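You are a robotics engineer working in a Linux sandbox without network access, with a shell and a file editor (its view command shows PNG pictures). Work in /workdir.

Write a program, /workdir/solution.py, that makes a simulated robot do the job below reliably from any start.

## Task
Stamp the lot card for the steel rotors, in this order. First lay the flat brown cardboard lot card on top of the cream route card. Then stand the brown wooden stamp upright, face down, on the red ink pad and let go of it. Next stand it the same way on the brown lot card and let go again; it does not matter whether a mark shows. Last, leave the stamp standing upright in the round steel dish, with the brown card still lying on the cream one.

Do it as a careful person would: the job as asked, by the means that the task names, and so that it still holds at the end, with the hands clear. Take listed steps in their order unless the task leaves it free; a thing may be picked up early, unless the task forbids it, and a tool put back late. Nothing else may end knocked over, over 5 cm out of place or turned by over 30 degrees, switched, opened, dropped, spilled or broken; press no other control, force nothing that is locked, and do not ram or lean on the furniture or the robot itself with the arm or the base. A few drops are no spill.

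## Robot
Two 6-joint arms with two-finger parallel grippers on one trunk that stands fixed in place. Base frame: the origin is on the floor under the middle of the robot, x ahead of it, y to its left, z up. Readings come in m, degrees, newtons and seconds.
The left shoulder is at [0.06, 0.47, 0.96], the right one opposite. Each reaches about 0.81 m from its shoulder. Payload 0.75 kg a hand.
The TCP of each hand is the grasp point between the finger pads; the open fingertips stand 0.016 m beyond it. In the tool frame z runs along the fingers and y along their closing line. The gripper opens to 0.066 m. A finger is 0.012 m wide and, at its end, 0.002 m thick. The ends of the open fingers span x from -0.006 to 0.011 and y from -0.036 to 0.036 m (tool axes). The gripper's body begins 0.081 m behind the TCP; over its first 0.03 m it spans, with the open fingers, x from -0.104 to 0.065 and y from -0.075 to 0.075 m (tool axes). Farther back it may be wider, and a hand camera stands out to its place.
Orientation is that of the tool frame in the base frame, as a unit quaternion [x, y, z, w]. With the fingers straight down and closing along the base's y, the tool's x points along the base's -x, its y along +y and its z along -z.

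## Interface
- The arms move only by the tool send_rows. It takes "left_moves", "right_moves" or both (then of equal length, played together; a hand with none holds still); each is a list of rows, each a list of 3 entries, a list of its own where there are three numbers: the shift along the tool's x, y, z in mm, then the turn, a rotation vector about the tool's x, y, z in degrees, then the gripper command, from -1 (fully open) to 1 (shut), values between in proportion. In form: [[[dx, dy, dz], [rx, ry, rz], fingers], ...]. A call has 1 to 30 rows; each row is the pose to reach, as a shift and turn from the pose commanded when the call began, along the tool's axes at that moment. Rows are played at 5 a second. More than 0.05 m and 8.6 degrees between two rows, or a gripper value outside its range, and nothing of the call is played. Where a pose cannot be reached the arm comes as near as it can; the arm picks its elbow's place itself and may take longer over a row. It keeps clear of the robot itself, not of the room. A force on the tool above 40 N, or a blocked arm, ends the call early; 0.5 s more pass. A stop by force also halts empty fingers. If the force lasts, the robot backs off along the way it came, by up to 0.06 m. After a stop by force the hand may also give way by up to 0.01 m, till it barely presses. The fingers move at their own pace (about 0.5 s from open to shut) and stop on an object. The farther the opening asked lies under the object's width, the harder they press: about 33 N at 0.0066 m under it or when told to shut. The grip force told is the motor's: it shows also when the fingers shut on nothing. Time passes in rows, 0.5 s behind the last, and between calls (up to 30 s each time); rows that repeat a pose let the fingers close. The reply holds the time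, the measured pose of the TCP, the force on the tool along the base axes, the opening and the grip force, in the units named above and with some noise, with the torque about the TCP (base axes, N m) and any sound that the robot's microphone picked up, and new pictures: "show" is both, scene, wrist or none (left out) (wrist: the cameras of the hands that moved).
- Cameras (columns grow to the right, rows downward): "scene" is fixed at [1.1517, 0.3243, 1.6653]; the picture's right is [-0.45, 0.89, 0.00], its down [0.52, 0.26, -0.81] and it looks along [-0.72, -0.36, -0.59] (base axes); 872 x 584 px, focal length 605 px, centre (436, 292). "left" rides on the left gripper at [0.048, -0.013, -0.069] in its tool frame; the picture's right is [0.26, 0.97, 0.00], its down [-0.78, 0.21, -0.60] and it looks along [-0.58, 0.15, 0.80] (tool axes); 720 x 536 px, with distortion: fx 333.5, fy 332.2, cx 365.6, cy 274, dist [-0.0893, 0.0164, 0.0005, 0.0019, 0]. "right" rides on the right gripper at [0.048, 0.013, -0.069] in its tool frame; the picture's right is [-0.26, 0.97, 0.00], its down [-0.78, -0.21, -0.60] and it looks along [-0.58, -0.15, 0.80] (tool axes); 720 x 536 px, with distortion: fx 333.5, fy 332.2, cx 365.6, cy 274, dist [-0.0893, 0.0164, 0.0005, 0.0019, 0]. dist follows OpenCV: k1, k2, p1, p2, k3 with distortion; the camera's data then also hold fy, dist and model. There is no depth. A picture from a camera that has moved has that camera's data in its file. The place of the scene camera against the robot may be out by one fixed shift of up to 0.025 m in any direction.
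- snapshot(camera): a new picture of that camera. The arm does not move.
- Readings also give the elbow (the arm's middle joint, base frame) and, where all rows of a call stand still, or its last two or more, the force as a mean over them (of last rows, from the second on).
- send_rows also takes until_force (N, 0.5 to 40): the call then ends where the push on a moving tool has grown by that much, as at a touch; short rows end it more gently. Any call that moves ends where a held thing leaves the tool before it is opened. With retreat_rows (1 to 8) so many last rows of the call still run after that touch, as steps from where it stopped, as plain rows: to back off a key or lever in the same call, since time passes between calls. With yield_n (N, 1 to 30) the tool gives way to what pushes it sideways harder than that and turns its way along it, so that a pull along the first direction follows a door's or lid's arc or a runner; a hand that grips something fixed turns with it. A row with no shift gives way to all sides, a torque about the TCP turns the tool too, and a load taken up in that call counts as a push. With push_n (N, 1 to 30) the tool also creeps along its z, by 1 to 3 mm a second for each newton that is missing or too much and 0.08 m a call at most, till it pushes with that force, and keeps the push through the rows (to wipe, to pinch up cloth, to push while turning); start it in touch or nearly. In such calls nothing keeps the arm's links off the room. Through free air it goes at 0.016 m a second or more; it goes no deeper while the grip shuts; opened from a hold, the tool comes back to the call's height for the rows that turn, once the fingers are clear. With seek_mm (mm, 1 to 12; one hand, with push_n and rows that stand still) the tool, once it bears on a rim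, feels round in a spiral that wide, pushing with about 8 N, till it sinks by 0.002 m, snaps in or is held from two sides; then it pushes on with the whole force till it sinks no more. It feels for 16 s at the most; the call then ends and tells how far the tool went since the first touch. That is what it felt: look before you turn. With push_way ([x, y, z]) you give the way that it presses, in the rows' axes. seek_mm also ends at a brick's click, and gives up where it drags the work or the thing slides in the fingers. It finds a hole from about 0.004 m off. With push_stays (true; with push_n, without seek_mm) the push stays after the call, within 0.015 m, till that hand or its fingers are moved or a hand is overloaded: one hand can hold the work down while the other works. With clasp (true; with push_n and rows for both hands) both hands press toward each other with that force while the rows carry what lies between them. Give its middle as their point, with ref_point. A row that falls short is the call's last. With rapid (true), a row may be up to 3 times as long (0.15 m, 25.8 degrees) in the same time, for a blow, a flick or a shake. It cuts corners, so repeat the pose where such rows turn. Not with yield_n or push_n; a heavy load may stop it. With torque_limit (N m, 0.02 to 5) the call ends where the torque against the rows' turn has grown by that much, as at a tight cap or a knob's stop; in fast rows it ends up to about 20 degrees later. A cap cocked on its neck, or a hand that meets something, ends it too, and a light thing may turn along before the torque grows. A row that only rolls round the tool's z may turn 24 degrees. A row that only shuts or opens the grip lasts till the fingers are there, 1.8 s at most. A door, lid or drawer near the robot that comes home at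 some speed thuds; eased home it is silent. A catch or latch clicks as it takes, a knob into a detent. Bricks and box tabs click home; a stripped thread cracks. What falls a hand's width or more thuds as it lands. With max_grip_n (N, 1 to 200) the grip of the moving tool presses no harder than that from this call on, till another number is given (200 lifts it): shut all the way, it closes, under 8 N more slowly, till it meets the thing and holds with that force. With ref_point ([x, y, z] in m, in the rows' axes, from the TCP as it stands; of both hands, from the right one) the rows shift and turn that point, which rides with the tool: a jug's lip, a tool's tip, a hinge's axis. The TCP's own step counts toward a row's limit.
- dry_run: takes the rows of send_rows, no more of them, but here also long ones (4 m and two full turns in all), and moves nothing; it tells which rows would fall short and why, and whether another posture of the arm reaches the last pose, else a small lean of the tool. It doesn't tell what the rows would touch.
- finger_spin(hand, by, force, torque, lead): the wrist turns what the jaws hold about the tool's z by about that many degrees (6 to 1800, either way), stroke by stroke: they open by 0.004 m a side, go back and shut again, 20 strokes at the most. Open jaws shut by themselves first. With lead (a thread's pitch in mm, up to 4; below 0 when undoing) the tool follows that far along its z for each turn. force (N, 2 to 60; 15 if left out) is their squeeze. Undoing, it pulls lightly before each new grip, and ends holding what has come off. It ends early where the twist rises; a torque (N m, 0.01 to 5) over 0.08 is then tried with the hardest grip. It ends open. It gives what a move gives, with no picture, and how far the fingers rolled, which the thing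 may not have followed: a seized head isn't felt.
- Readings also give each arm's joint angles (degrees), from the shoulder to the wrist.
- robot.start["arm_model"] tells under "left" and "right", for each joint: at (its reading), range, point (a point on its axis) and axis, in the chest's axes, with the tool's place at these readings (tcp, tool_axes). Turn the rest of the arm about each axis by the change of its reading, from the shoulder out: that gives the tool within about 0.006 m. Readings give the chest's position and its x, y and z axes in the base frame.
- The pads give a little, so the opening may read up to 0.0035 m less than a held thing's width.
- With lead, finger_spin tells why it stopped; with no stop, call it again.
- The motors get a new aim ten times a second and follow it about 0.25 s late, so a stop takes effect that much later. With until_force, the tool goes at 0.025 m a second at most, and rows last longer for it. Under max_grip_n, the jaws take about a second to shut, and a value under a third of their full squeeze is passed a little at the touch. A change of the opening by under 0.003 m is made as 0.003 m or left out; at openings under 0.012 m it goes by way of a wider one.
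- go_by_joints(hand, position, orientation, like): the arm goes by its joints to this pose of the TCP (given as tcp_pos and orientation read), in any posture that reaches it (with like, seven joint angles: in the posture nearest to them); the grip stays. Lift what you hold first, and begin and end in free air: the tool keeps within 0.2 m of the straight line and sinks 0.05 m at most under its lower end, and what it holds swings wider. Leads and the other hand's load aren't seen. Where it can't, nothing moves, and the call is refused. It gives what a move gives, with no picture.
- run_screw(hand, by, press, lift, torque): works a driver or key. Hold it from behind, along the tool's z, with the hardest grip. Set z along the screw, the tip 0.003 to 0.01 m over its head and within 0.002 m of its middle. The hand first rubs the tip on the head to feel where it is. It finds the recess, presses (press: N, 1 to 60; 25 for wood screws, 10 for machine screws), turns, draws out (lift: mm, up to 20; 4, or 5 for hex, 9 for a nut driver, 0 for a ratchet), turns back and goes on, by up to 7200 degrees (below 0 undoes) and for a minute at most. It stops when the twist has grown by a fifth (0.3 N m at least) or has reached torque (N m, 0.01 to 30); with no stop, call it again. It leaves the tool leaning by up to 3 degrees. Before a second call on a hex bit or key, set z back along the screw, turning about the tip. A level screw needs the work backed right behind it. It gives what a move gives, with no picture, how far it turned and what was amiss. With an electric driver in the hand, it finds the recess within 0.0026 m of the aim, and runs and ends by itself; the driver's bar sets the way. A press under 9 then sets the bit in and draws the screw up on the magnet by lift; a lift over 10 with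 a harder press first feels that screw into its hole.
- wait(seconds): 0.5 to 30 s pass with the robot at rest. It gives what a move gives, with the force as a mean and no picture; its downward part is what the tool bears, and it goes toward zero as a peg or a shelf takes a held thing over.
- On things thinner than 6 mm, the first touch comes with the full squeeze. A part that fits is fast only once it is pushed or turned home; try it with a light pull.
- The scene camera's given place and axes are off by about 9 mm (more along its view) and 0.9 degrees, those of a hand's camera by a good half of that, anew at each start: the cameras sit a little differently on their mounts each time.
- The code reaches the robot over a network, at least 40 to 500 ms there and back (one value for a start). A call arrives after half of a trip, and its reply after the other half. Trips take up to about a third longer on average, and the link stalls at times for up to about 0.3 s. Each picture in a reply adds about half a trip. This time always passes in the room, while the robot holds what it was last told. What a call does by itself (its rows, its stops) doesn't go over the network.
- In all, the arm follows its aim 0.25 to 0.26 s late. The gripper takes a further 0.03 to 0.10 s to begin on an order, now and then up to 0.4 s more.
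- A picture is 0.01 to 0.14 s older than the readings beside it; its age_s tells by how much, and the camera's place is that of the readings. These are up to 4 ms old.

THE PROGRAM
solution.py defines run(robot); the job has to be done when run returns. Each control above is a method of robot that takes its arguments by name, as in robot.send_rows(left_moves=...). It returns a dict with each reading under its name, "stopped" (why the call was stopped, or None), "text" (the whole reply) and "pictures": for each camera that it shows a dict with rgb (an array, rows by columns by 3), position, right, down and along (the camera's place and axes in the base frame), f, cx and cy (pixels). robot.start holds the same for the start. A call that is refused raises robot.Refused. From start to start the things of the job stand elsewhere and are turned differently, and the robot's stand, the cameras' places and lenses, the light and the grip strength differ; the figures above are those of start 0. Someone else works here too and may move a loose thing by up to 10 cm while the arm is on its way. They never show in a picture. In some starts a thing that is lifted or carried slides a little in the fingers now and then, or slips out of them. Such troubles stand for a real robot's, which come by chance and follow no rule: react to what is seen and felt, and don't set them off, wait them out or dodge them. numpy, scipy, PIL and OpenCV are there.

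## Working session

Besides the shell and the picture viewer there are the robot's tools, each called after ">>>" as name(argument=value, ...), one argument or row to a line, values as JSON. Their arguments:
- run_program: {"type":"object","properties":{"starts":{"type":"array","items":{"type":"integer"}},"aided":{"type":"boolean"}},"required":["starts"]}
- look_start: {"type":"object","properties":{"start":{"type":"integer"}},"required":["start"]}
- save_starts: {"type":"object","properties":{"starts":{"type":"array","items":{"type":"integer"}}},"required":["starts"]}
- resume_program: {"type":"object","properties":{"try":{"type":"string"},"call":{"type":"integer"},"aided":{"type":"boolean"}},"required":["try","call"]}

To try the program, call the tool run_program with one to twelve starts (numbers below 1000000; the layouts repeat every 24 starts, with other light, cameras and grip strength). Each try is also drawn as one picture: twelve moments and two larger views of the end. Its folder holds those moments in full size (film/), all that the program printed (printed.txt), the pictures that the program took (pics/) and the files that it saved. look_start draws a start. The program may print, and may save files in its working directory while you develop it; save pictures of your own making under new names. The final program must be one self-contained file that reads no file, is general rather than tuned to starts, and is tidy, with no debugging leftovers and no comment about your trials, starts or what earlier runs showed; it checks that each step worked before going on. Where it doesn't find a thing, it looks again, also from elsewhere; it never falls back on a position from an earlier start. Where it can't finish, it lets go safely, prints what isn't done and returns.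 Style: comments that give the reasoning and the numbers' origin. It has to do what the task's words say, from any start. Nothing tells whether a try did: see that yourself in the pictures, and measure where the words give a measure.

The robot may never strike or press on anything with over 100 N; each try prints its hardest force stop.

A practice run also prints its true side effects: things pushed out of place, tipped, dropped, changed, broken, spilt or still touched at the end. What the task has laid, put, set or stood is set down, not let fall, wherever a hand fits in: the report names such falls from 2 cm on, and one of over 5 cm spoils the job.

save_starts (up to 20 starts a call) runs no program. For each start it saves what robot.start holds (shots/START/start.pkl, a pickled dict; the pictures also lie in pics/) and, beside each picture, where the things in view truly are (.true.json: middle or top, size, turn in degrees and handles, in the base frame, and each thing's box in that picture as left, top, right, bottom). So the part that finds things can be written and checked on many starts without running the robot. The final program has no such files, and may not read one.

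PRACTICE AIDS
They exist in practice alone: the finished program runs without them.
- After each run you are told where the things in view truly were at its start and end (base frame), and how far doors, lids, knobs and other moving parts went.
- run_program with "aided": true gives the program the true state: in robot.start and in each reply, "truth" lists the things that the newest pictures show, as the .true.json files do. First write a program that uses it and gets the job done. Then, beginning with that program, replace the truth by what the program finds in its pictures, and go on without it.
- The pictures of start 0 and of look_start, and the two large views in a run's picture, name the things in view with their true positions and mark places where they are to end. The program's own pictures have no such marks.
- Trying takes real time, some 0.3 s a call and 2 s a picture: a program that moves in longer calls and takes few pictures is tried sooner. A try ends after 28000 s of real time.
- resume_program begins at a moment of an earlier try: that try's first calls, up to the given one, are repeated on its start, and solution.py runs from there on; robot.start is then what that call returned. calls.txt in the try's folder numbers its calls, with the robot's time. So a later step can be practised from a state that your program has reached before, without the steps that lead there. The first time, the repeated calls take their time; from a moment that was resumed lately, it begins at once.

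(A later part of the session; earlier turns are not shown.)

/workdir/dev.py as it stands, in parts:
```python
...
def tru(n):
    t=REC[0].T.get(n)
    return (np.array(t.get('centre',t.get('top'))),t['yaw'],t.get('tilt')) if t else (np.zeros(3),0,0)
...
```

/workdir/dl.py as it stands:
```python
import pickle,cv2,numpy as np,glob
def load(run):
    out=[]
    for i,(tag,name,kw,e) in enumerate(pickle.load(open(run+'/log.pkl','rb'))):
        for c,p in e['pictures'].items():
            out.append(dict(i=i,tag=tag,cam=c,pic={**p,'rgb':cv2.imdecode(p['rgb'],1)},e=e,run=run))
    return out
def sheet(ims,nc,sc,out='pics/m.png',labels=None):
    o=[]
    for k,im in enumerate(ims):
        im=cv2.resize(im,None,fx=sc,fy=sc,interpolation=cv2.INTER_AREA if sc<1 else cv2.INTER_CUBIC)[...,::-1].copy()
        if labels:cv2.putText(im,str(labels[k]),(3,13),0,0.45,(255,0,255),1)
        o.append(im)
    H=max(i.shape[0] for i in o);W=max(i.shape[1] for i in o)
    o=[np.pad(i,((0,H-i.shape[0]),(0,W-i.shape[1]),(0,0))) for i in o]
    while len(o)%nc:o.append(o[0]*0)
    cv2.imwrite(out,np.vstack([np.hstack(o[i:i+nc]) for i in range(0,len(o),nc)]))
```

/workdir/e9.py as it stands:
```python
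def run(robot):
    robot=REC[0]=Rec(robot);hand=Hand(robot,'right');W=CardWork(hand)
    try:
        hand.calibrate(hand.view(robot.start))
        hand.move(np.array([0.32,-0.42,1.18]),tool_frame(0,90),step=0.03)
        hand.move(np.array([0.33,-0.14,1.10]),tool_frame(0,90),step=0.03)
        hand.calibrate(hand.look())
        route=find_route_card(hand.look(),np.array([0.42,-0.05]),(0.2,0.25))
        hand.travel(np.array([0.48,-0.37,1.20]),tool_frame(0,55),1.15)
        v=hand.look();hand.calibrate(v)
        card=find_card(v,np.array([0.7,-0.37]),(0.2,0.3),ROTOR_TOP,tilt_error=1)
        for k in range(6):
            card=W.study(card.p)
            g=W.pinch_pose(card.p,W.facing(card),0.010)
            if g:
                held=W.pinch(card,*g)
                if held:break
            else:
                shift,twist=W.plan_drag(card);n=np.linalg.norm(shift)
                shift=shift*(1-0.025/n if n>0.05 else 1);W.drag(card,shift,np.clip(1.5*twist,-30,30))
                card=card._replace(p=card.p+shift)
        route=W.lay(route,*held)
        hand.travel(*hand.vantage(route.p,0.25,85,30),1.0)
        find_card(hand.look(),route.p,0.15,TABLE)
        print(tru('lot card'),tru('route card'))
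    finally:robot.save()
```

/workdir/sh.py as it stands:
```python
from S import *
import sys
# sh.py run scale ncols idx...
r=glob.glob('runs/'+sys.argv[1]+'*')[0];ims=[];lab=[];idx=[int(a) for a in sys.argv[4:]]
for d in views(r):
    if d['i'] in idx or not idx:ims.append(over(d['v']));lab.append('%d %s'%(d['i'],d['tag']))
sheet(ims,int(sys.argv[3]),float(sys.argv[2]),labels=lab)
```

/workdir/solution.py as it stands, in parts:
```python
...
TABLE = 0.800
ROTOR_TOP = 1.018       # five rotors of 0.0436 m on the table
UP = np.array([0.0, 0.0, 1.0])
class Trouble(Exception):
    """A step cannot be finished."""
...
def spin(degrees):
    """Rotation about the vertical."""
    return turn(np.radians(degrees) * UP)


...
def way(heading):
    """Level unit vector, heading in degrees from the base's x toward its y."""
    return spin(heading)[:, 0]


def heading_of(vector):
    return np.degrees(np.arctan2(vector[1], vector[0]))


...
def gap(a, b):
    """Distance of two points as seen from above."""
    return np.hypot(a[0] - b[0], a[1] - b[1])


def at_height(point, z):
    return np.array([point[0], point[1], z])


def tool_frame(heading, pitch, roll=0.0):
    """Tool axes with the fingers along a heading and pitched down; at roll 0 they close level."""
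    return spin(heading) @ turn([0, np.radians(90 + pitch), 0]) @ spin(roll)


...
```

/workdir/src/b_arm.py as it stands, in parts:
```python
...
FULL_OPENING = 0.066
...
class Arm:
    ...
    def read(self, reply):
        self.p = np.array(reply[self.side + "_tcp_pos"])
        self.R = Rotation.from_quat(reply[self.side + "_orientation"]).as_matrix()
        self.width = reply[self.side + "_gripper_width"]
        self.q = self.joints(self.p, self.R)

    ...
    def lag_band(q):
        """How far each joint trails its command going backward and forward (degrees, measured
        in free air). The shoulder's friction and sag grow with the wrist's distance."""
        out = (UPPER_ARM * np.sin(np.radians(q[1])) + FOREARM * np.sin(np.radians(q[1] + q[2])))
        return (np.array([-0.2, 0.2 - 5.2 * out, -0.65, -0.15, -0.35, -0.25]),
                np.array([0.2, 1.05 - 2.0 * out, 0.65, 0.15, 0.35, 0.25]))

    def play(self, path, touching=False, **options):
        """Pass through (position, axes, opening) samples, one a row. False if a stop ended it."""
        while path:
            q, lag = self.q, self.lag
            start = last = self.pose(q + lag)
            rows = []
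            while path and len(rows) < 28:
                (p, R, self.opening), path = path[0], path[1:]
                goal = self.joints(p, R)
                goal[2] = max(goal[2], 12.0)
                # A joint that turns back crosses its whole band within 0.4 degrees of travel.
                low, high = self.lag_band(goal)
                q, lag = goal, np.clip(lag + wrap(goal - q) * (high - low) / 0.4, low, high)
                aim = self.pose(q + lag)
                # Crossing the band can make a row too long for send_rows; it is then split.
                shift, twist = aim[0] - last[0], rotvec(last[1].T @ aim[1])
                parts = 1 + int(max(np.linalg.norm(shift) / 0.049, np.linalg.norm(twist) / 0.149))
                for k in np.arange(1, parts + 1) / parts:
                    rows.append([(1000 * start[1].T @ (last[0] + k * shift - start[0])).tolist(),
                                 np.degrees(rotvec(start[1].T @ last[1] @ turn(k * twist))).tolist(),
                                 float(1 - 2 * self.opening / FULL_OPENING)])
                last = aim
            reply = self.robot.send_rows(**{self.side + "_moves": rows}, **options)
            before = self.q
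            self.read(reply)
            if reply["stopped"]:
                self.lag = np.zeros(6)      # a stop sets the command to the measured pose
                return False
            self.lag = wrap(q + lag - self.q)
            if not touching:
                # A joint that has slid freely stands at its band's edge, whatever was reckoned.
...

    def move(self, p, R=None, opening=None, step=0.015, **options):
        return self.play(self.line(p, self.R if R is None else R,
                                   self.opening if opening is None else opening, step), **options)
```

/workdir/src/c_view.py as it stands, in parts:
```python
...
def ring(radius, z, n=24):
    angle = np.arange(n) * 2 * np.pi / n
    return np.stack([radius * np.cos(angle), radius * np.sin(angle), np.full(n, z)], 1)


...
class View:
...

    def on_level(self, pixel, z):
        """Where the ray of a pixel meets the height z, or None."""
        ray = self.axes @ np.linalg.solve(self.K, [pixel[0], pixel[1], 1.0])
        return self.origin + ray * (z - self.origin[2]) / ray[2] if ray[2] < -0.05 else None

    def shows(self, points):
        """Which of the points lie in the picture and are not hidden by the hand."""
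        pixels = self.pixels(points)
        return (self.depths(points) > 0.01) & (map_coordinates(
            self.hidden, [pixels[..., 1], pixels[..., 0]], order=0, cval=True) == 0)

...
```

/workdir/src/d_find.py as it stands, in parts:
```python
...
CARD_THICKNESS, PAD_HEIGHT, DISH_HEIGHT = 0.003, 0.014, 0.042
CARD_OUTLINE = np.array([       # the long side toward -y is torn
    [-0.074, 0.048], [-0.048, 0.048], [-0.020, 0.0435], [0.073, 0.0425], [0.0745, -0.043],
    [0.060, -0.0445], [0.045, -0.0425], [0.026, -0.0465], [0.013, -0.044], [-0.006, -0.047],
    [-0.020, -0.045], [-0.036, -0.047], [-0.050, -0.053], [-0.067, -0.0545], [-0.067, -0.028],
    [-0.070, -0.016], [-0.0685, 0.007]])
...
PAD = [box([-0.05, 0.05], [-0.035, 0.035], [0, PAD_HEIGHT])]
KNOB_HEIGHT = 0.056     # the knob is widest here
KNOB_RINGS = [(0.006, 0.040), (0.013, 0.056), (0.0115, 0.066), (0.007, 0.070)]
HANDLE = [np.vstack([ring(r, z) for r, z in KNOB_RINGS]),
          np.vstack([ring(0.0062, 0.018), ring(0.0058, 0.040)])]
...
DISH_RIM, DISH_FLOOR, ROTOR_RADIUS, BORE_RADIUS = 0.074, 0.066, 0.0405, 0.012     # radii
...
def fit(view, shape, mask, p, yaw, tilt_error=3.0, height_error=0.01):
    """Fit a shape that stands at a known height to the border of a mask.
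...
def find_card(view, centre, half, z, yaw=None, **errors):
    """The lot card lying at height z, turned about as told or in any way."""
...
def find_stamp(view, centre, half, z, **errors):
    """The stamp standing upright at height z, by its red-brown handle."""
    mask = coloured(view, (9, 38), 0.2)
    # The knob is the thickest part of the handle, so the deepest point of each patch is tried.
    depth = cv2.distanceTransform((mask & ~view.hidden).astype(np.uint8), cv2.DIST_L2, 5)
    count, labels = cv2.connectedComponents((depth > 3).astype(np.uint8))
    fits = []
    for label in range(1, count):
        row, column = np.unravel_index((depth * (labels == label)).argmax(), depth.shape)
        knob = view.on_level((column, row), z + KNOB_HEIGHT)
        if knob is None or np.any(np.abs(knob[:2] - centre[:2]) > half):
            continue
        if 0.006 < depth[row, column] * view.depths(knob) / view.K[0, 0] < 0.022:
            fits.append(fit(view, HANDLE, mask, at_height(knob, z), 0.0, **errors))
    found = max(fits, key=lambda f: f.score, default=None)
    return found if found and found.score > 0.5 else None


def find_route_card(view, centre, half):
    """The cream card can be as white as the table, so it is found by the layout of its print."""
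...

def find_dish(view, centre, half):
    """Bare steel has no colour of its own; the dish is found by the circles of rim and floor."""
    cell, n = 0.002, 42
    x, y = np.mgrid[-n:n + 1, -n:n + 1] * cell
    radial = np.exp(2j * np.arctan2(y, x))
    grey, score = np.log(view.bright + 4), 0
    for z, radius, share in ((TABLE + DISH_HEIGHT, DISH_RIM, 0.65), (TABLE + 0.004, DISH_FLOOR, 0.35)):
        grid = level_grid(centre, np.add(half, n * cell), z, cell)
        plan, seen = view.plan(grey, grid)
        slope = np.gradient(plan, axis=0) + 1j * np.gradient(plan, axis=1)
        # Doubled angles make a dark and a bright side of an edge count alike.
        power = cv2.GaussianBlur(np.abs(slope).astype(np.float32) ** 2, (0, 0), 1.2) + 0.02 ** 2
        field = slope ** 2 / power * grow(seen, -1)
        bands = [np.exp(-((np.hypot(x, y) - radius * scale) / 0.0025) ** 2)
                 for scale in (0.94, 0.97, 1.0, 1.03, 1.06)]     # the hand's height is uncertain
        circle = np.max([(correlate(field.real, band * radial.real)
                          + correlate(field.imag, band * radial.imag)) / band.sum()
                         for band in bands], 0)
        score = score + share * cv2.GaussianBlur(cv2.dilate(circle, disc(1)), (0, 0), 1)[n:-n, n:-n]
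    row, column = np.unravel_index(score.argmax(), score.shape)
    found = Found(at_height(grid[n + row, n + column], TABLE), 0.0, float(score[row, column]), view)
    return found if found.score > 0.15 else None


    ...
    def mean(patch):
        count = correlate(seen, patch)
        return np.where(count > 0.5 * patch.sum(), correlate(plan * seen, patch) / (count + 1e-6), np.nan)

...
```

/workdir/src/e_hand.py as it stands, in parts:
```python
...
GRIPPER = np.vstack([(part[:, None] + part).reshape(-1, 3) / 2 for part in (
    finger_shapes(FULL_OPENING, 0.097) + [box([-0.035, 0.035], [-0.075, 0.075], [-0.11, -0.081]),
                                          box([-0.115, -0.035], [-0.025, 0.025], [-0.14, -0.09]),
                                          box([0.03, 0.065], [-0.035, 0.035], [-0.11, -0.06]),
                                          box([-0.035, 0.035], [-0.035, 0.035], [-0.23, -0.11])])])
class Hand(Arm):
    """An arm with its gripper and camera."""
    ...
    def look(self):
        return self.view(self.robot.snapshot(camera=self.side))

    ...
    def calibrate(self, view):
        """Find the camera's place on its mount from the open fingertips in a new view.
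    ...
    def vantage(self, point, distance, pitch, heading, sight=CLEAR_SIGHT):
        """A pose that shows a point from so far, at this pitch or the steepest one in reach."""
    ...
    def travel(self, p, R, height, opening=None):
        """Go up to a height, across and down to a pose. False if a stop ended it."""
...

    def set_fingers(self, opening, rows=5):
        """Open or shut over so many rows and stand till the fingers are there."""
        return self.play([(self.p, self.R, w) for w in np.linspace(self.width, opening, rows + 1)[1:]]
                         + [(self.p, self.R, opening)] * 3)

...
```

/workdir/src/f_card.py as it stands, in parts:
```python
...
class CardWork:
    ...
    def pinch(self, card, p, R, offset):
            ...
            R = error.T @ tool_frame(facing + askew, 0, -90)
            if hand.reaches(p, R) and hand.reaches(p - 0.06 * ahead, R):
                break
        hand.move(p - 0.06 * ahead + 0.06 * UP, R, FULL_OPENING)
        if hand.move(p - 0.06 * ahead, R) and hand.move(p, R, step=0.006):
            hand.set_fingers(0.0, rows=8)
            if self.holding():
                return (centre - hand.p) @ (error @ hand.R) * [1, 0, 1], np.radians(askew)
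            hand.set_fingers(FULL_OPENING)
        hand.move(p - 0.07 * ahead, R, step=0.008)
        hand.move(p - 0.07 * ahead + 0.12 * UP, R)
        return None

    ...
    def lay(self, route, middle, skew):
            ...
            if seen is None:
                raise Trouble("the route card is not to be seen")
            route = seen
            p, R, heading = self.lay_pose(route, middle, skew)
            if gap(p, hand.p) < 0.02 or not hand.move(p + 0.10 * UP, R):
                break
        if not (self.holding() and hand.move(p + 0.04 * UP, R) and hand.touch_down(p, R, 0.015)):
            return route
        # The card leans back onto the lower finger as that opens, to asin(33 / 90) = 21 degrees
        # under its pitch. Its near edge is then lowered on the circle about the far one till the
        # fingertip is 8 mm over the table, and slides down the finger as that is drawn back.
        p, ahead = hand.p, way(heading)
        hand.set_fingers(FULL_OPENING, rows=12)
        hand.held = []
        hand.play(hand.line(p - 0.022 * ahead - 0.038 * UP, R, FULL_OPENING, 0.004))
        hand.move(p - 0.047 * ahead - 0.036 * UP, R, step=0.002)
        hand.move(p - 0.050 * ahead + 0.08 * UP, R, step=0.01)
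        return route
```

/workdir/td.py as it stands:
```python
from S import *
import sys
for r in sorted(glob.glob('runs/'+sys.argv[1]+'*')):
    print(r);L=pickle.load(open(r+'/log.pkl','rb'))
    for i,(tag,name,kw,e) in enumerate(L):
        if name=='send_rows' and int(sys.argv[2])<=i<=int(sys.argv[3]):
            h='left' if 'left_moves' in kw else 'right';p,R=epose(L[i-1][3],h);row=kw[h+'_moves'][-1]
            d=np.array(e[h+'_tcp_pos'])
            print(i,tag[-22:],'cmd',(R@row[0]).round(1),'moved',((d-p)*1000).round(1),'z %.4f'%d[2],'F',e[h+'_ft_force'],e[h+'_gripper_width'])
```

```bash
cd /workdir && python - <<'E'
s=open('src/b_arm.py').read()
s=s.replace('''    def play(self, path, touching=False, **options):
        """Pass through (position, axes, opening) samples, one a row. False if a stop ended it."""
''','''    def play(self, path, touching=False, fixed_lag=None):
        """Pass through (position, axes, opening) samples, one a row. False if a stop ended it."""
''')
s=s.replace('''                low, high = self.lag_band(goal)
''','''                low, high = self.lag_band(goal) if fixed_lag is None else (fixed_lag, fixed_lag)
''')
s=s.replace('''"_moves": rows}, **options)''','''"_moves": rows})''')
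s=s.replace('''step=0.015, **options):''','''step=0.015):''').replace('''opening, step), **options)''','''opening, step))''')
open('src/b_arm.py','w').write(s)
s=open('src/e_hand.py').read()
i=s.index('    def set_fingers')
s=s[:i]+'''    def set_fingers(self, opening, rows):
        """Open or shut over so many rows and stand till the fingers are there. Commanded to the
        middle of their friction, the joints neither creep nor spring when a load comes off."""
        widths = list(np.linspace(self.width, opening, rows + 1)[1:]) + [opening] * 3
        return self.play([(self.p, self.R, width) for width in widths], touching=True,
                         fixed_lag=np.mean(self.lag_band(self.q), 0))

    def touch_down(self, p, R, doubt):
        """Lower the hand onto something that it should meet at p, give or take the doubt.

        The force readings are mostly friction, so a touch is told by the hand staying behind
        its aim. The arm gives about 1 mm for each newton, so 4 mm are a light touch."""
        if not self.move(p + doubt * UP, R, step=0.008):
            return False
        top, R, lag, least = self.p, self.R, self.lag, 0.0
        for z in np.arange(top[2] - 0.003, p[2] - doubt - 0.012, -0.003):
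            if not self.play([(at_height(top, z), R, self.opening)], touching=True, fixed_lag=lag):
                return False
            least = min(least, self.p[2] - z)
            if self.p[2] - z > least + 0.004:
                return True
        return False


'''
open('src/e_hand.py','w').write(s)
s=open('src/f_card.py').read()
i=s.index("        # The card leans back onto")
s=s[:i]+'''        # The card leans back onto the lower finger as that opens, to asin(33 / 90) = 21 degrees
        # under its pitch. Its near edge is then lowered on the circle about the far one till the
        # fingertip is 10 mm over the table, and slides down the finger as that is drawn back.
        # The height that was felt and the one that was reckoned are about equally sure.
        p, ahead = at_height(hand.p, (hand.p[2] + p[2]) / 2), way(heading)
        hand.set_fingers(FULL_OPENING, rows=12)
        hand.held = []
        hand.move(p - 0.022 * ahead - 0.036 * UP, R, step=0.004)
        hand.move(p - 0.047 * ahead - 0.036 * UP, R, step=0.002)
        hand.move(p - 0.050 * ahead + 0.08 * UP, R, step=0.01)
        return route


'''
s=s.replace("            hand.set_fingers(FULL_OPENING)\n","            hand.set_fingers(FULL_OPENING, rows=4)\n")
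open('src/f_card.py','w').write(s)

s=open('src/d_find.py').read()
i=s.index("        row, column = np.unravel_index((depth * (labels");j=s.index("    found = max(fits, key")
s=s[:i]+'''        row, column = np.unravel_index((depth * (labels == label)).argmax(), depth.shape)
        ray = view.axes @ np.linalg.solve(view.K, [column, row, 1.0])
        by_size = KNOB_RADIUS * view.K[0, 0] / depth[row, column]
        by_height = (z + KNOB_HEIGHT - view.origin[2]) / min(ray[2], -0.01)
        if abs((by_size - by_height) * ray[2]) > 0.02 + 0.35 * by_size:
            continue
        # From afar the height tells the distance best, from near by the size.
        for knob in (view.origin + distance * ray for distance in (by_size, by_height)):
            if np.all(np.abs(knob[:2] - centre[:2]) < half):
                fits.append(fit(view, HANDLE, mask, at_height(knob, z), 0.0, **errors))
'''+s[j:]
s=s.replace("KNOB_HEIGHT = 0.056     # the knob is widest here","KNOB_RADIUS, KNOB_HEIGHT = 0.013, 0.056     # the knob is widest here")
s=s.replace("def find_dish(view, centre, half):","def find_dish(view, centre, half, **errors):")
open('src/d_find.py','w').write(s)
s=open('src/c_view.py').read()
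i=s.index("    def on_level(");j=s.index("    def shows(")
open('src/c_view.py','w').write(s[:i]+s[j:])
E
cat > src/g_stamp.py <<'E'
# ---------------------------------------------------------------------------------- the stamp

# Poses (position, heading, pitch) from which the left hand's camera sweeps the table.
TABLE_SWEEP = [((0.27, 0.11, 1.17), 0, 90), ((0.34, 0.06, 1.08), 0, 85), ((0.34, 0.24, 1.12), 0, 85),
               ((0.42, 0.10, 1.10), -20, 70), ((0.30, -0.03, 1.08), -30, 70)]
CARRY = TABLE + DISH_HEIGHT + KNOB_HEIGHT + 0.027   # TCP height at which the stamp clears the dish
# Where the stamp is stood: the height of the surface and the thing's outline.
STANDS = {"pad": (TABLE + PAD_HEIGHT, PAD[0][[0, 2, 6, 4], :2]),
          "card": (TABLE + CARD_THICKNESS, CARD_OUTLINE),
          "dish": (TABLE + 0.010, ring(DISH_FLOOR, 0)[:, :2])}


class StampWork:
    """The stamp is taken by its knob and set down at the same pitch, so that it stays upright."""

    def __init__(self, hand):
        self.hand = hand
        self.known = {}         # name: Found, as last seen
        self.level = TABLE      # what the stamp stands on

    def find(self, name, view, centre, half, **errors):
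        if name == "stamp":
            return find_stamp(view, centre, half, self.level, **errors)
        if name == "card":
            return find_card(view, centre, half, TABLE, **errors)
        return (find_pad if name == "pad" else find_dish)(view, centre, half, **errors)

    def sweep(self, names):
        """Look over the table from above, from two poses at least, till the things are found."""
        hand, seen = self.hand, {}
        for count, (p, heading, pitch) in enumerate(TABLE_SWEEP):
            hand.travel(np.array(p), tool_frame(heading, pitch), 1.05, FULL_OPENING)
            view = hand.look()
            hand.calibrate(view)
            for name in names:
                # From so far a fit cannot tell the hand's tilt.
                found = self.find(name, view, np.array([0.42, 0.07]), (0.24, 0.42), tilt_error=1)
                if found and (name not in seen or found.score > seen[name].score):
                    seen[name] = found
            if count and all(name in seen and seen[name].score > 0.4 for name in names):
                break
        self.known.update(seen)

    def locate(self, name):
        """A close look at a thing; if it is not where it was, it is sought first."""
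        hand = self.hand
        for attempt in range(4):
            if name in self.known:
                guess = self.known.pop(name).p
                heading = hand.bearing(guess) / 2
                hand.travel(*hand.vantage(guess, 0.27 if name == "dish" else 0.24, 85 - 5 * attempt,
                                          heading), CARRY + 0.04, FULL_OPENING)
                found = self.find(name, hand.look(), guess, 0.14)
                if found:
                    self.known[name] = found
                    if gap(found.p, guess) < 0.06:
                        return found
                    continue
            self.sweep([name])
        raise Trouble("the %s was not found" % name)

    def room(self, p, R):
        """Height of the gripper over what may lie under it. Beyond the dish and beyond the cards
        stand boxes of up to 0.12 m, behind the latter the rotors; the robot's own plate
        reaches to x = 0.20 m and is 0.10 m over the table."""
        x, y, z = (GRIPPER @ R.T + p).T
        dish, card = self.known["dish"].p, self.known["card"].p
        beyond_cards = y < card[1] - 0.13
        return np.min(z - np.select(
            [beyond_cards & (x > card[0] + 0.09), beyond_cards | (y > dish[1] + 0.08) | (x < 0.215),
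             np.abs(np.hypot(x - dish[0], y - dish[1]) - DISH_RIM) < 0.02],
            [ROTOR_TOP, TABLE + 0.12, TABLE + DISH_HEIGHT], TABLE + PAD_HEIGHT))

    def best_heading(self, knob, pitch):
        """(cost, tool axes) for holding the knob at a place with this pitch."""
        hand, best = self.hand, (np.inf, None)
        bearing = hand.bearing(knob)
        for turned in (0, 10, 20, 30, 45, 60, 75, -10, -20):
            R = tool_frame(bearing + turned, pitch)
            spare = 0.015 * way(bearing)    # for what a closer look may still correct
            if all(hand.reaches(p, R) for p in (knob + spare, at_height(knob, CARRY) + spare,
                                                knob - 0.10 * R[:, 2])):
                cost = 0.05 * abs(turned) + 2000 * max(0.015 - self.room(knob, R), 0)
                best = min(best, (cost, R), key=lambda choice: choice[0])
        return best

    def plan(self, start, goal):
        """Tool axes for taking the knob at one place and leaving it at another: as steep as the
        arm reaches both, and clear of the things around."""
        plans = []
        for pitch in range(85, 29, -5):
            (cost, take), (more, leave) = (self.best_heading(p, pitch) for p in (start, goal))
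            plans.append((cost + more - 0.3 * pitch, take, leave))
        cost, take, leave = min(plans, key=lambda plan: plan[0])
        if cost == np.inf:
            raise Trouble("the stamp or its place is out of reach")
        return take, leave

    def knob_over(self, name):
        """Where the knob is when the stamp stands on a thing. The card and the dish have room
        to stand it 15 mm nearer to the arm, which allows a steeper hand."""
        p = self.known[name].p
        nearer = 0.015 * (name != "pad" and gap(p, self.hand.shoulder) > 0.62)
        return at_height(p - nearer * way(self.hand.bearing(p)), STANDS[name][0] + KNOB_HEIGHT)

    def take(self, stamp, R):
        """Close in along the fingers, aiming anew at each stop, and grip the knob."""
        hand, knob = self.hand, stamp.p + KNOB_HEIGHT * UP
        hand.travel(knob - 0.10 * R[:, 2], R, CARRY + 0.03, FULL_OPENING)
        for back, within in ((0.045, 0.05), (0.0, 0.025), (0.0, 0.02)):
            stamp = self.find("stamp", hand.look(), knob, within)
            if stamp is None:
                break
            self.known["stamp"] = stamp
            knob = stamp.p + (KNOB_HEIGHT - stamp.view.rise) * UP
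            if np.linalg.norm(knob - hand.p) > 0.003 and not hand.move(knob - back * R[:, 2], R, step=0.008):
                break
        else:
            hand.set_fingers(0.0, rows=10)
            if self.holding():
                shape = HANDLE + [np.vstack([ring(0.03, -0.003), ring(0.03, 0.021)])]
                hand.held = [(part - KNOB_HEIGHT * UP) @ hand.R for part in shape]
                return True
            hand.set_fingers(FULL_OPENING, rows=5)
        hand.move(knob - 0.10 * R[:, 2], R)
        return False

    def holding(self):
        return self.hand.width > KNOB_RADIUS

    def lookout(self, view, name, R):
        """The nearest pose with these tool axes from which the thing shows past the stamp."""
        hand, found, goal = self.hand, self.known[name], self.knob_over(name)
        outline = STANDS[name][1]
        points = np.c_[outline, np.zeros(len(outline))] @ spin(found.yaw).T + found.p
        points = ((points[:, None] + points) / 2).reshape(-1, 3)
        ahead, left = way(heading_of(R[:, 2])), way(heading_of(R[:, 2]) + 90)

        def worth(p):
            shown = view.shows((points - p) @ R @ hand.R.T + hand.p).mean()
            return min(shown, 0.75) - 2 * np.linalg.norm(p - goal)

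        spots = [at_height(goal - back * ahead + side * left, CARRY + up)
                 for back in np.arange(-0.03, 0.19, 0.03) for side in np.arange(-0.12, 0.13, 0.03)
                 for up in (0, 0.03, 0.06)]
        return max((p for p in spots if hand.reaches(p, R) and self.room(p, R) > 0.02),
                   key=worth, default=at_height(goal, CARRY))

    def carry(self, name, R):
        """Bring the held stamp over a thing and set it down."""
        hand = self.hand
        if not hand.move(at_height(hand.p, CARRY), step=0.008):
            return False
        view = hand.look()
        for _ in range(3):
            if not hand.travel(self.lookout(view, name, R), R, CARRY):
                return False
            view, before = hand.look(), self.known[name]
            found = self.find(name, view, before.p, 0.14)
            if found and gap(found.p, before.p) < 0.03:
                self.known[name] = found._replace(p=(found.p + before.p) / 2)
                break
            self.known[name] = found or before
        goal = self.knob_over(name)
        return hand.travel(goal + 0.035 * UP, R, CARRY) and hand.touch_down(goal, R, 0.017)

    def let_go(self):
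        hand = self.hand
        hand.set_fingers(FULL_OPENING, rows=8)
        hand.held = []
        hand.move(hand.p - 0.04 * hand.R[:, 2], step=0.008)
        hand.move(hand.p - 0.04 * hand.R[:, 2] + 0.03 * UP)

    def stand_on(self, name):
        for _ in range(4):
            self.locate(name)
            stamp = self.locate("stamp")
            take, leave = self.plan(stamp.p + KNOB_HEIGHT * UP, self.knob_over(name))
            if not self.take(stamp, take):
                continue
            self.carry(name, leave)
            self.known["stamp"] = stamp._replace(p=at_height(self.hand.p, STANDS[name][0]))
            self.level = STANDS[name][0]
            self.let_go()
            self.locate("stamp")
            return


E
cat >> dev.py <<'E'
_plan=StampWork.plan
def _pl(s,a,b):
    o=_plan(s,a,b);print(' plan',[(round(heading_of(R[:,2])),round(np.degrees(np.arcsin(-R[2,2]))),round(1000*s.room(p,R))) for R,p in zip(o,(a,b))]);return o
StampWork.plan=_pl
E
sed -i 's/^                card=card._replace(p=card.p+shift)/                card=card._replace(p=card.p+shift)/' e9.py
python - <<'E'
s=open('/workdir/e9.py').read()
s=s.replace('''        print(tru('lot card'),tru('route card'))
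''','''        hand.travel(np.array([0.3,-0.45,1.17]),tool_frame(0,90),1.12)
        L=Hand(robot,'left');L.calibrate(L.view(robot.start));S=StampWork(L)
        S.sweep(['stamp','pad','dish','card'])
        for n in('pad','card','dish'):S.stand_on(n)
''')
open('/workdir/e9.py','w').write(s)
E
./mk.sh e9.py; python -c "import ast;ast.parse(open('/workdir/solution.py').read())"
```

```text
(no output)
```

>>> run_program(
  starts=[0],
  aided=true,
)

```text
start 0: the program crashed; ended at 246 s after 135 calls; force stops 5, the hardest at 40 N; side effects: stamp tipped; inspection stamp was let fall 4 cm into its place; picture: runs/017_start0/film.png
truly, at the start (base frame, m): lot card middle [0.709, -0.404, 1.02], turned -90.0 degrees; route card middle [0.4, -0.135, 0.8], turned -84.0 degrees; inspection stamp middle [0.324, 0.05, 0.835], turned -155.0 degrees; ink pad middle [0.489, 0.005, 0.807], turned -115.0 degrees; dish top [0.42, 0.2, 0.814], turned -1.0 degrees; shipping box middle [0.4, 0.38, 0.855], turned -90.0 degrees; scored bush middle [0.325, -0.532, 0.814], turned -90.0 degrees; bronze bush middle [0.353, -0.552, 0.814], turned -90.0 degrees; large rotor middle [0.582, -0.672, 0.997], turned -85.0 degrees; bronze bush middle [0.42, -0.602, 0.814], turned -90.0 degrees; right parts cupboard door middle [0.329, 0.818, 0.92], turned to 0.0 degrees (shut 0.0, open 105.0); large rotor middle [0.586, -0.589, 0.997], turned -72.0 degrees; large rotor middle [0.582, -0.672, 0.953], turned -81.0 degrees; open carton middle [0.41, -0.472, 0.861], turned -90.0 degrees
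truly, at the end (base frame, m): lot card middle [0.39, -0.127, 0.802], turned -51.0 degrees; route card middle [0.403, -0.129, 0.8], turned -83.0 degrees; inspection stamp middle [0.586, 0.101, 0.819], turned 75.0 degrees; ink pad middle [0.489, 0.005, 0.807], turned -115.0 degrees; dish top [0.42, 0.2, 0.814], turned -1.0 degrees; large rotor middle [0.579, -0.506, 0.997], turned -82.0 degrees; large rotor middle [0.587, -0.424, 0.997], turned -60.0 degrees; large rotor middle [0.572, -0.342, 0.997], turned -57.0 degrees; open carton middle [0.41, -0.472, 0.861], turned -90.0 degrees; large rotor middle [0.58, -0.506, 0.953], turned -72.0 degrees; bronze bush middle [0.359, -0.452, 0.814], turned -90.0 degrees; steel parts dish middle [0.42, 0.2, 0.821], turned -1.0 degrees; large rotor middle [0.586, -0.589, 0.997], turned -72.0 degrees; large rotor middle [0.587, -0.423, 0.953], turned -89.0 degrees; scored bush middle [0.325, -0.532, 0.814], turned -90.0 degrees; large rotor middle [0.572, -0.341, 0.953], turned -86.0 degrees
truly, parts that move: right parts cupboard door turns from 0 (shut) to 105 (open) degrees: 0 at the start, 0 to 0 on the way, 0 at the end
go/move stopped in row 3 (left hand): the force on the tool passed its limit at 40 N (the readings are from after the stop); the commanded pose is now the measured one
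  STOP 93 stand_on/let_go/move stopped in row 3 (left hand): the force on the tool passed its limit at 40 N (the readings are from after the stop); the commanded pose is now the measured one
 #95 stand_on/locate inspe none true [0.586 0.101 0.819] 75.0 104
 #97 stand_on/locate/sweep inspe none true [0.586 0.101 0.819] 75.0 104
 #99 stand_on/locate/sweep inspe none true [0.586 0.101 0.819] 75.0 104
 #101 stand_on/locate/sweep inspe none true [0.586 0.101 0.819] 75.0 104
 #103 stand_on/locate/sweep inspe none true [0.586 0.101 0.819] 75.0 104
 #105 stand_on/locate/sweep inspe none true [0.586 0.101 0.819] 75.0 104
 #107 stand_on/locate/sweep inspe none true [0.586 0.101 0.819] 75.0 104
 #109 stand_on/locate/sweep inspe none true [0.586 0.101 0.819] 75.0 104
 #111 stand_on/locate/sweep inspe none true [0.586 0.101 0.819] 75.0 104
 #113 stand_on/locate/sweep inspe none true [0.586 0.101 0.819] 75.0 104
 #115 stand_on/locate/sweep inspe none true [0.586 0.101 0.819] 75.0 104
 #117 stand_on/locate/sweep inspe none true [0.586 0.101 0.819] 75.0 104
 #119 stand_on/locate/sweep inspe none true [0.586 0.101 0.819] 75.0 104
 #121 stand_on/locate/sweep inspe none true [0.586 0.101 0.819] 75.0 104
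 #123 stand_on/locate/sweep inspe none true [0.586 0.101 0.819] 75.0 104
 #125 stand_on/locate/sweep inspe none true [0.586 0.101 0.819] 75.0 104
 #127 stand_on/locate/sweep inspe none true [0.586 0.101 0.819] 75.0 104
 #129 stand_on/locate/sweep inspe none true [0.586 0.101 0.819] 75.0 104
 #131 stand_on/locate/sweep inspe none true [0.586 0.101 0.819] 75.0 104
 #133 stand_on/locate/sweep inspe none true [0.586 0.101 0.819] 75.0 104
 #135 stand_on/locate/sweep inspe none true [0.586 0.101 0.819] 75.0 104
Traceback (most recent call last):
  File "solution.py", line 1078, in run
    for n in('pad','card','dish'):S.stand_on(n)
                                  ~~~~~~~~~~^^^
  File "solution.py", line 995, in stand_on
    self.locate("stamp")
    ~~~~~~~~~~~^^^^^^^^^
  File "solution.py", line 870, in locate
    raise Trouble("the %s was not found" % name)
<run_path>.Trouble: the stamp was not found
```

```bash
cd /workdir && sed -n '14,48p' runs/017_start0/printed.txt | cut -c1-170; python td.py 017_start0 51 60;  python td.py 017_start0 78 93
```

```text
 #43 pinch (array([-0.0074,  0.    ,  0.0319]), np.float64(0.0))
 #49 lay route 0.82 err(-19 -4) dyaw -4 lean(0.0 0.0) rise 0 true [ 0.4   -0.135  0.8  ] -84.0 0
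 #59 touch True off [ 3.  0. -5.] z 0.8675
 #60 fingers 0.066 0.066
 #65  lot c 0.98 err(-1 -3) dyaw -37 lean(-1.9 -4.6) rise 4 true [ 0.39  -0.127  0.802] -51.0 0
 #68 sweep inspe 0.87 err(1 -17) dyaw -27 lean(0.6 0.8) rise -2 true [0.324 0.05  0.835] -155.0 0
 #68 sweep ink p 0.55 err(53 -17) dyaw -88 lean(-0.3 -1.1) rise 12 true [0.489 0.005 0.807] -115.0 0
 #68 sweep dish 0.88 err(6 -20) dyaw 1 lean(0.0 0.0) rise 0 true [0.42  0.2   0.814] -1.0 None
 #68 sweep lot c 0.62 err(12 -16) dyaw -33 lean(1.4 0.1) rise -0 true [ 0.39  -0.127  0.802] -51.0 0
 #70 sweep inspe 0.96 err(6 -19) dyaw -27 lean(-0.0 0.0) rise -10 true [0.324 0.05  0.835] -155.0 0
 #70 sweep ink p 0.97 err(16 -20) dyaw 1 lean(-0.1 -0.2) rise -2 true [0.489 0.005 0.807] -115.0 0
 #70 sweep dish 0.79 err(8 -18) dyaw 1 lean(0.0 0.0) rise 0 true [0.42  0.2   0.814] -1.0 None
 #70 sweep lot c 0.97 err(11 -14) dyaw -33 lean(1.6 0.6) rise -0 true [ 0.39  -0.127  0.802] -51.0 0
  STOP 71 stand_on/locate/travel stopped in row 10 (left hand): the force on the tool passed its limit at 40 N (the readings are from after the stop); the commanded pose 
 #72 stand_on/locate ink p 0.99 err(8 -18) dyaw 1 lean(-0.3 -0.5) rise -0 true [0.489 0.005 0.807] -115.0 0
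 #74 stand_on/locate inspe 0.96 err(-10 -12) dyaw -20 lean(1.5 4.4) rise -8 true [0.324 0.05  0.835] -155.0 0
 plan [(-80, 60, 25), (-48, 60, 39)]
 #76 stand_on/take inspe 0.90 err(-3 -2) dyaw -23 lean(4.4 3.5) rise -4 true [0.324 0.05  0.835] -155.0 0
 #78 stand_on/take inspe 0.89 err(-3 -4) dyaw -28 lean(4.1 3.2) rise -4 true [0.324 0.05  0.835] -155.0 0
 #80 stand_on/take inspe 0.84 err(-3 -6) dyaw -30 lean(4.2 3.3) rise -4 true [0.324 0.05  0.835] -155.0 0
 #81 fingers 0.0 0.0236
 #85 stand_on/carry ink p 0.73 err(63 -13) dyaw -85 lean(-6.6 -4.0) rise 38 true [0.489 0.005 0.807] -115.0 0
 #87 stand_on/carry ink p 0.75 err(-2 3) dyaw -88 lean(-0.1 -0.2) rise 1 true [0.489 0.005 0.807] -115.0 0
 #89 stand_on/carry ink p 0.79 err(62 -15) dyaw -85 lean(-5.6 -4.2) rise 27 true [0.489 0.005 0.807] -115.0 0
  STOP 90 stand_on/carry/travel stopped in row 11 (left hand): the force on the tool passed its limit at 40 N (the readings are from after the stop); the commanded pose i
  STOP 91 stand_on/let_go/set_fingers stopped in row 4 (left hand): the force on the tool passed its limit at 40 N (the readings are from after the stop); the commanded p
 #91 fingers 0.066 0.0448
  STOP 92 stand_on/let_go/move stopped in row 3 (left hand): the force on the tool passed its limit at 40 N (the readings are from after the stop); the commanded pose is 
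  STOP 93 stand_on/let_go/move stopped in row 3 (left hand): the force on the tool passed its limit at 40 N (the readings are from after the stop); the commanded pose is 
 #95 stand_on/locate inspe none true [0.586 0.101 0.819] 75.0 104
 #97 stand_on/locate/sweep inspe none true [0.586 0.101 0.819] 75.0 104
 #99 stand_on/locate/sweep inspe none true [0.586 0.101 0.819] 75.0 104
 #101 stand_on/locate/sweep inspe none true [0.586 0.101 0.819] 75.0 104
 #103 stand_on/locate/sweep inspe none true [0.586 0.101 0.819] 75.0 104
 #105 stand_on/locate/sweep inspe none true [0.586 0.101 0.819] 75.0 104
runs/017_start0
51 lay/touch_down/move cmd [  0.5  -1.6 -25.9] moved [  0.6  -2.1 -26.6] z 0.8866 F [1.5, 3.1, 6.2] 0.002
52 lay/touch_down cmd [-0. -0. -3.] moved [ 0.9 -0.3 -2.8] z 0.8838 F [2.2, 2.9, 6.0] 0.002
53 lay/touch_down cmd [ 0.  0. -3.] moved [-0.2 -0.3 -2.8] z 0.8810 F [1.5, 2.3, 5.0] 0.002
54 lay/touch_down cmd [ 0.  0. -3.] moved [ 0.3 -0.2 -2.9] z 0.8781 F [1.6, 3.3, 5.2] 0.002
55 lay/touch_down cmd [ 0.  0. -3.] moved [ 0.   0.5 -3.4] z 0.8747 F [1.3, 1.9, 5.0] 0.002
56 lay/touch_down cmd [ 0.  0. -3.] moved [ 0.7  0.4 -1.3] z 0.8734 F [0.7, 2.2, 7.8] 0.002
57 lay/touch_down cmd [ 0.  0. -3.] moved [ 0.3  0.2 -1.9] z 0.8715 F [2.3, 1.6, 8.5] 0.002
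58 lay/touch_down cmd [ 0.  0. -3.] moved [ 0.3  0.3 -2.5] z 0.8690 F [2.1, 1.8, 10.4] 0.0024
59 lay/touch_down cmd [ 0.  0. -3.] moved [ 0.6  0.2 -1.5] z 0.8675 F [1.2, 3.0, 12.1] 0.0024
60 lay/set_fingers cmd [ 5.   4.4 17. ] moved [ 0.4 -0.4 -2.7] z 0.8648 F [-1.7, -3.5, -5.4] 0.066
runs/017_start0
79 stand_on/take/move cmd [  1.8 -23.4 -40.1] moved [  2.1 -23.6 -39.9] z 0.8605 F [-8.9, 13.9, 3.5] 0.066
81 nd_on/take/set_fingers cmd [-0.7  3.4  5.1] moved [-0.2 -0.7  0.1] z 0.8606 F [0.2, -3.1, 0.2] 0.0236
82 stand_on/carry/move cmd [ 0.6 -3.1 77.4] moved [-1.9  0.2 62. ] z 0.9226 F [-0.9, 0.6, -10.7] 0.0236
84 stand_on/carry/travel cmd [ 90.9 -95.  -18.6] moved [ 91.8 -93.9   5. ] z 0.9276 F [-12.5, 21.2, -3.4] 0.0236
86 stand_on/carry/travel cmd [36.9 27.3 -7. ] moved [35.6 25.  -5.8] z 0.9218 F [-14.0, 16.7, -0.8] 0.0236
88 stand_on/carry/travel cmd [-49.   -8.3  22.6] moved [-45.3  -8.7   0.3] z 0.9221 F [15.6, -22.5, -0.3] 0.0236
90 stand_on/carry/travel cmd [154.4  24.5 -11.2] moved [151.4  23.5 -17.6] z 0.9045 F [-2.3, 2.9, 0.1] 0.0236
91 _on/let_go/set_fingers cmd [ 0.9 -0.8 17.8] moved [-0.2 -0.2 -1.9] z 0.9026 F [12.0, -11.9, 3.3] 0.0448
92 stand_on/let_go/move cmd [-12.1  16.9  62.6] moved [-2.6  2.   6.8] z 0.9094 F [-27.2, 25.2, -4.0] 0.0656
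93 stand_on/let_go/move cmd [-13.7  19.   93.4] moved [-2.6  2.7  9.7] z 0.9191 F [6.7, -5.8, 3.9] 0.0656
```

View /workdir/runs/017_start0/film.png

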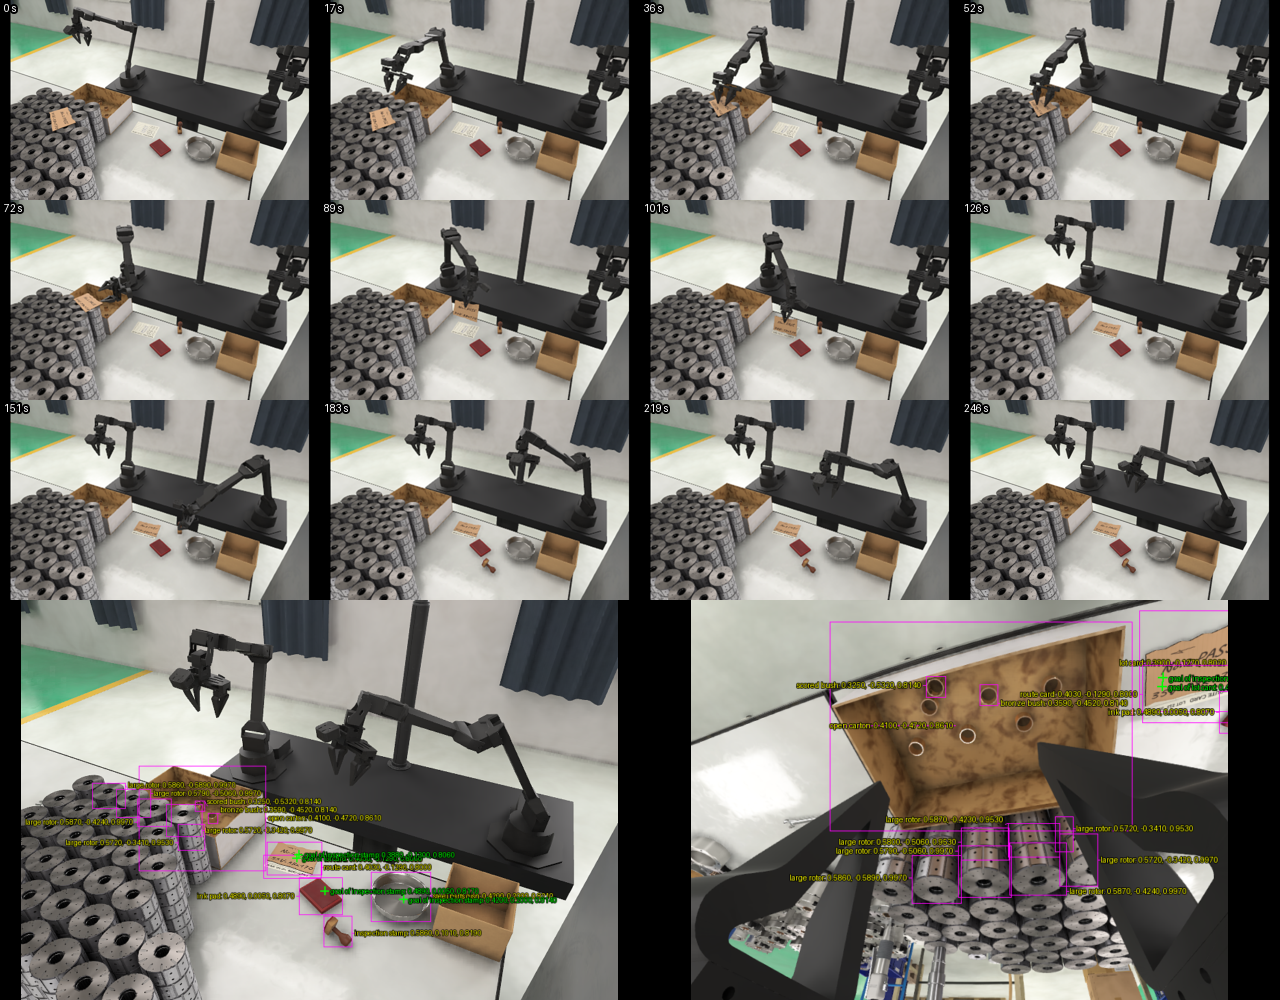

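```bash
cd /workdir && cat > v6.py <<'E'
from S import *
import sys
A=[]
for r in sorted(glob.glob('runs/01[3-9]*')):
    L=pickle.load(open(r+'/log.pkl','rb'))
    for i,(tag,name,kw,e) in enumerate(L):
        if name=='send_rows' and 'touch' not in tag and 'drag' not in tag:
            h='left' if 'left_moves' in kw else 'right';q=e[h+'_joint angles']
            A.append((q[3]-11.2,np.linalg.norm(e[h+'_ft_force']),q[5]))
            if e['stopped']:print(r,i,q,e[h+'_tcp_pos'],e[h+'_ft_force'],e['text'].split('\n')[-1][:200])
A=np.array(A)
for a in range(0,100,5):
    m=(A[:,0]>=a)&(A[:,0]<a+5)
    if m.any():print(a,m.sum(),A[m,1].max().round(),np.median(A[m,1]).round())
E
python v6.py; python sh.py 017 0.6 3 76 78 80 83 85 87
```

```text
runs/017_start0 71 [51.7, 49.7, 0.0, 32.0, -7.1, 84.3, 28.1] [0.4583, 0.0046, 0.9588] [-2.2, 2.0, -0.9] stopped in row 10 (left hand): the force on the tool passed its limit at 40 N (the readings are from after the stop); the commanded pose is now the measured one
runs/017_start0 90 [43.5, 58.5, 0.0, 29.4, 2.9, 62.2, -5.0] [0.5516, -0.0089, 0.9045] [-2.3, 2.9, 0.1] stopped in row 11 (left hand): the force on the tool passed its limit at 40 N (the readings are from after the stop); the commanded pose is now the measured one
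runs/017_start0 91 [43.5, 58.5, 0.0, 29.7, 3.1, 61.9, -5.0] [0.5514, -0.0091, 0.9026] [12.0, -11.9, 3.3] stopped in row 4 (left hand): the force on the tool passed its limit at 40 N (the readings are from after the stop); the commanded pose is now the measured one
runs/017_start0 92 [43.5, 56.6, 0.0, 32.0, 3.3, 61.4, -5.0] [0.5488, -0.0071, 0.9094] [-27.2, 25.2, -4.0] stopped in row 3 (left hand): the force on the tool passed its limit at 40 N (the readings are from after the stop); the commanded pose is now the measured one
runs/017_start0 93 [43.5, 55.4, 0.0, 32.4, 3.3, 62.6, -4.9] [0.5462, -0.0044, 0.9191] [6.7, -5.8, 3.9] stopped in row 3 (left hand): the force on the tool passed its limit at 40 N (the readings are from after the stop); the commanded pose is now the measured one
10 1 27.0 27.0
15 2 17.0 10.0
20 5 40.0 37.0
25 10 35.0 31.0
30 31 34.0 29.0
35 8 33.0 26.0
40 13 26.0 24.0
45 12 24.0 9.0
50 24 26.0 22.0
55 7 27.0 21.0
60 11 25.0 19.0
65 16 20.0 17.0
70 20 19.0 14.0
75 34 19.0 9.0
80 9 17.0 7.0
85 17 19.0 8.0
90 23 18.0 8.0
95 13 18.0 15.0
```

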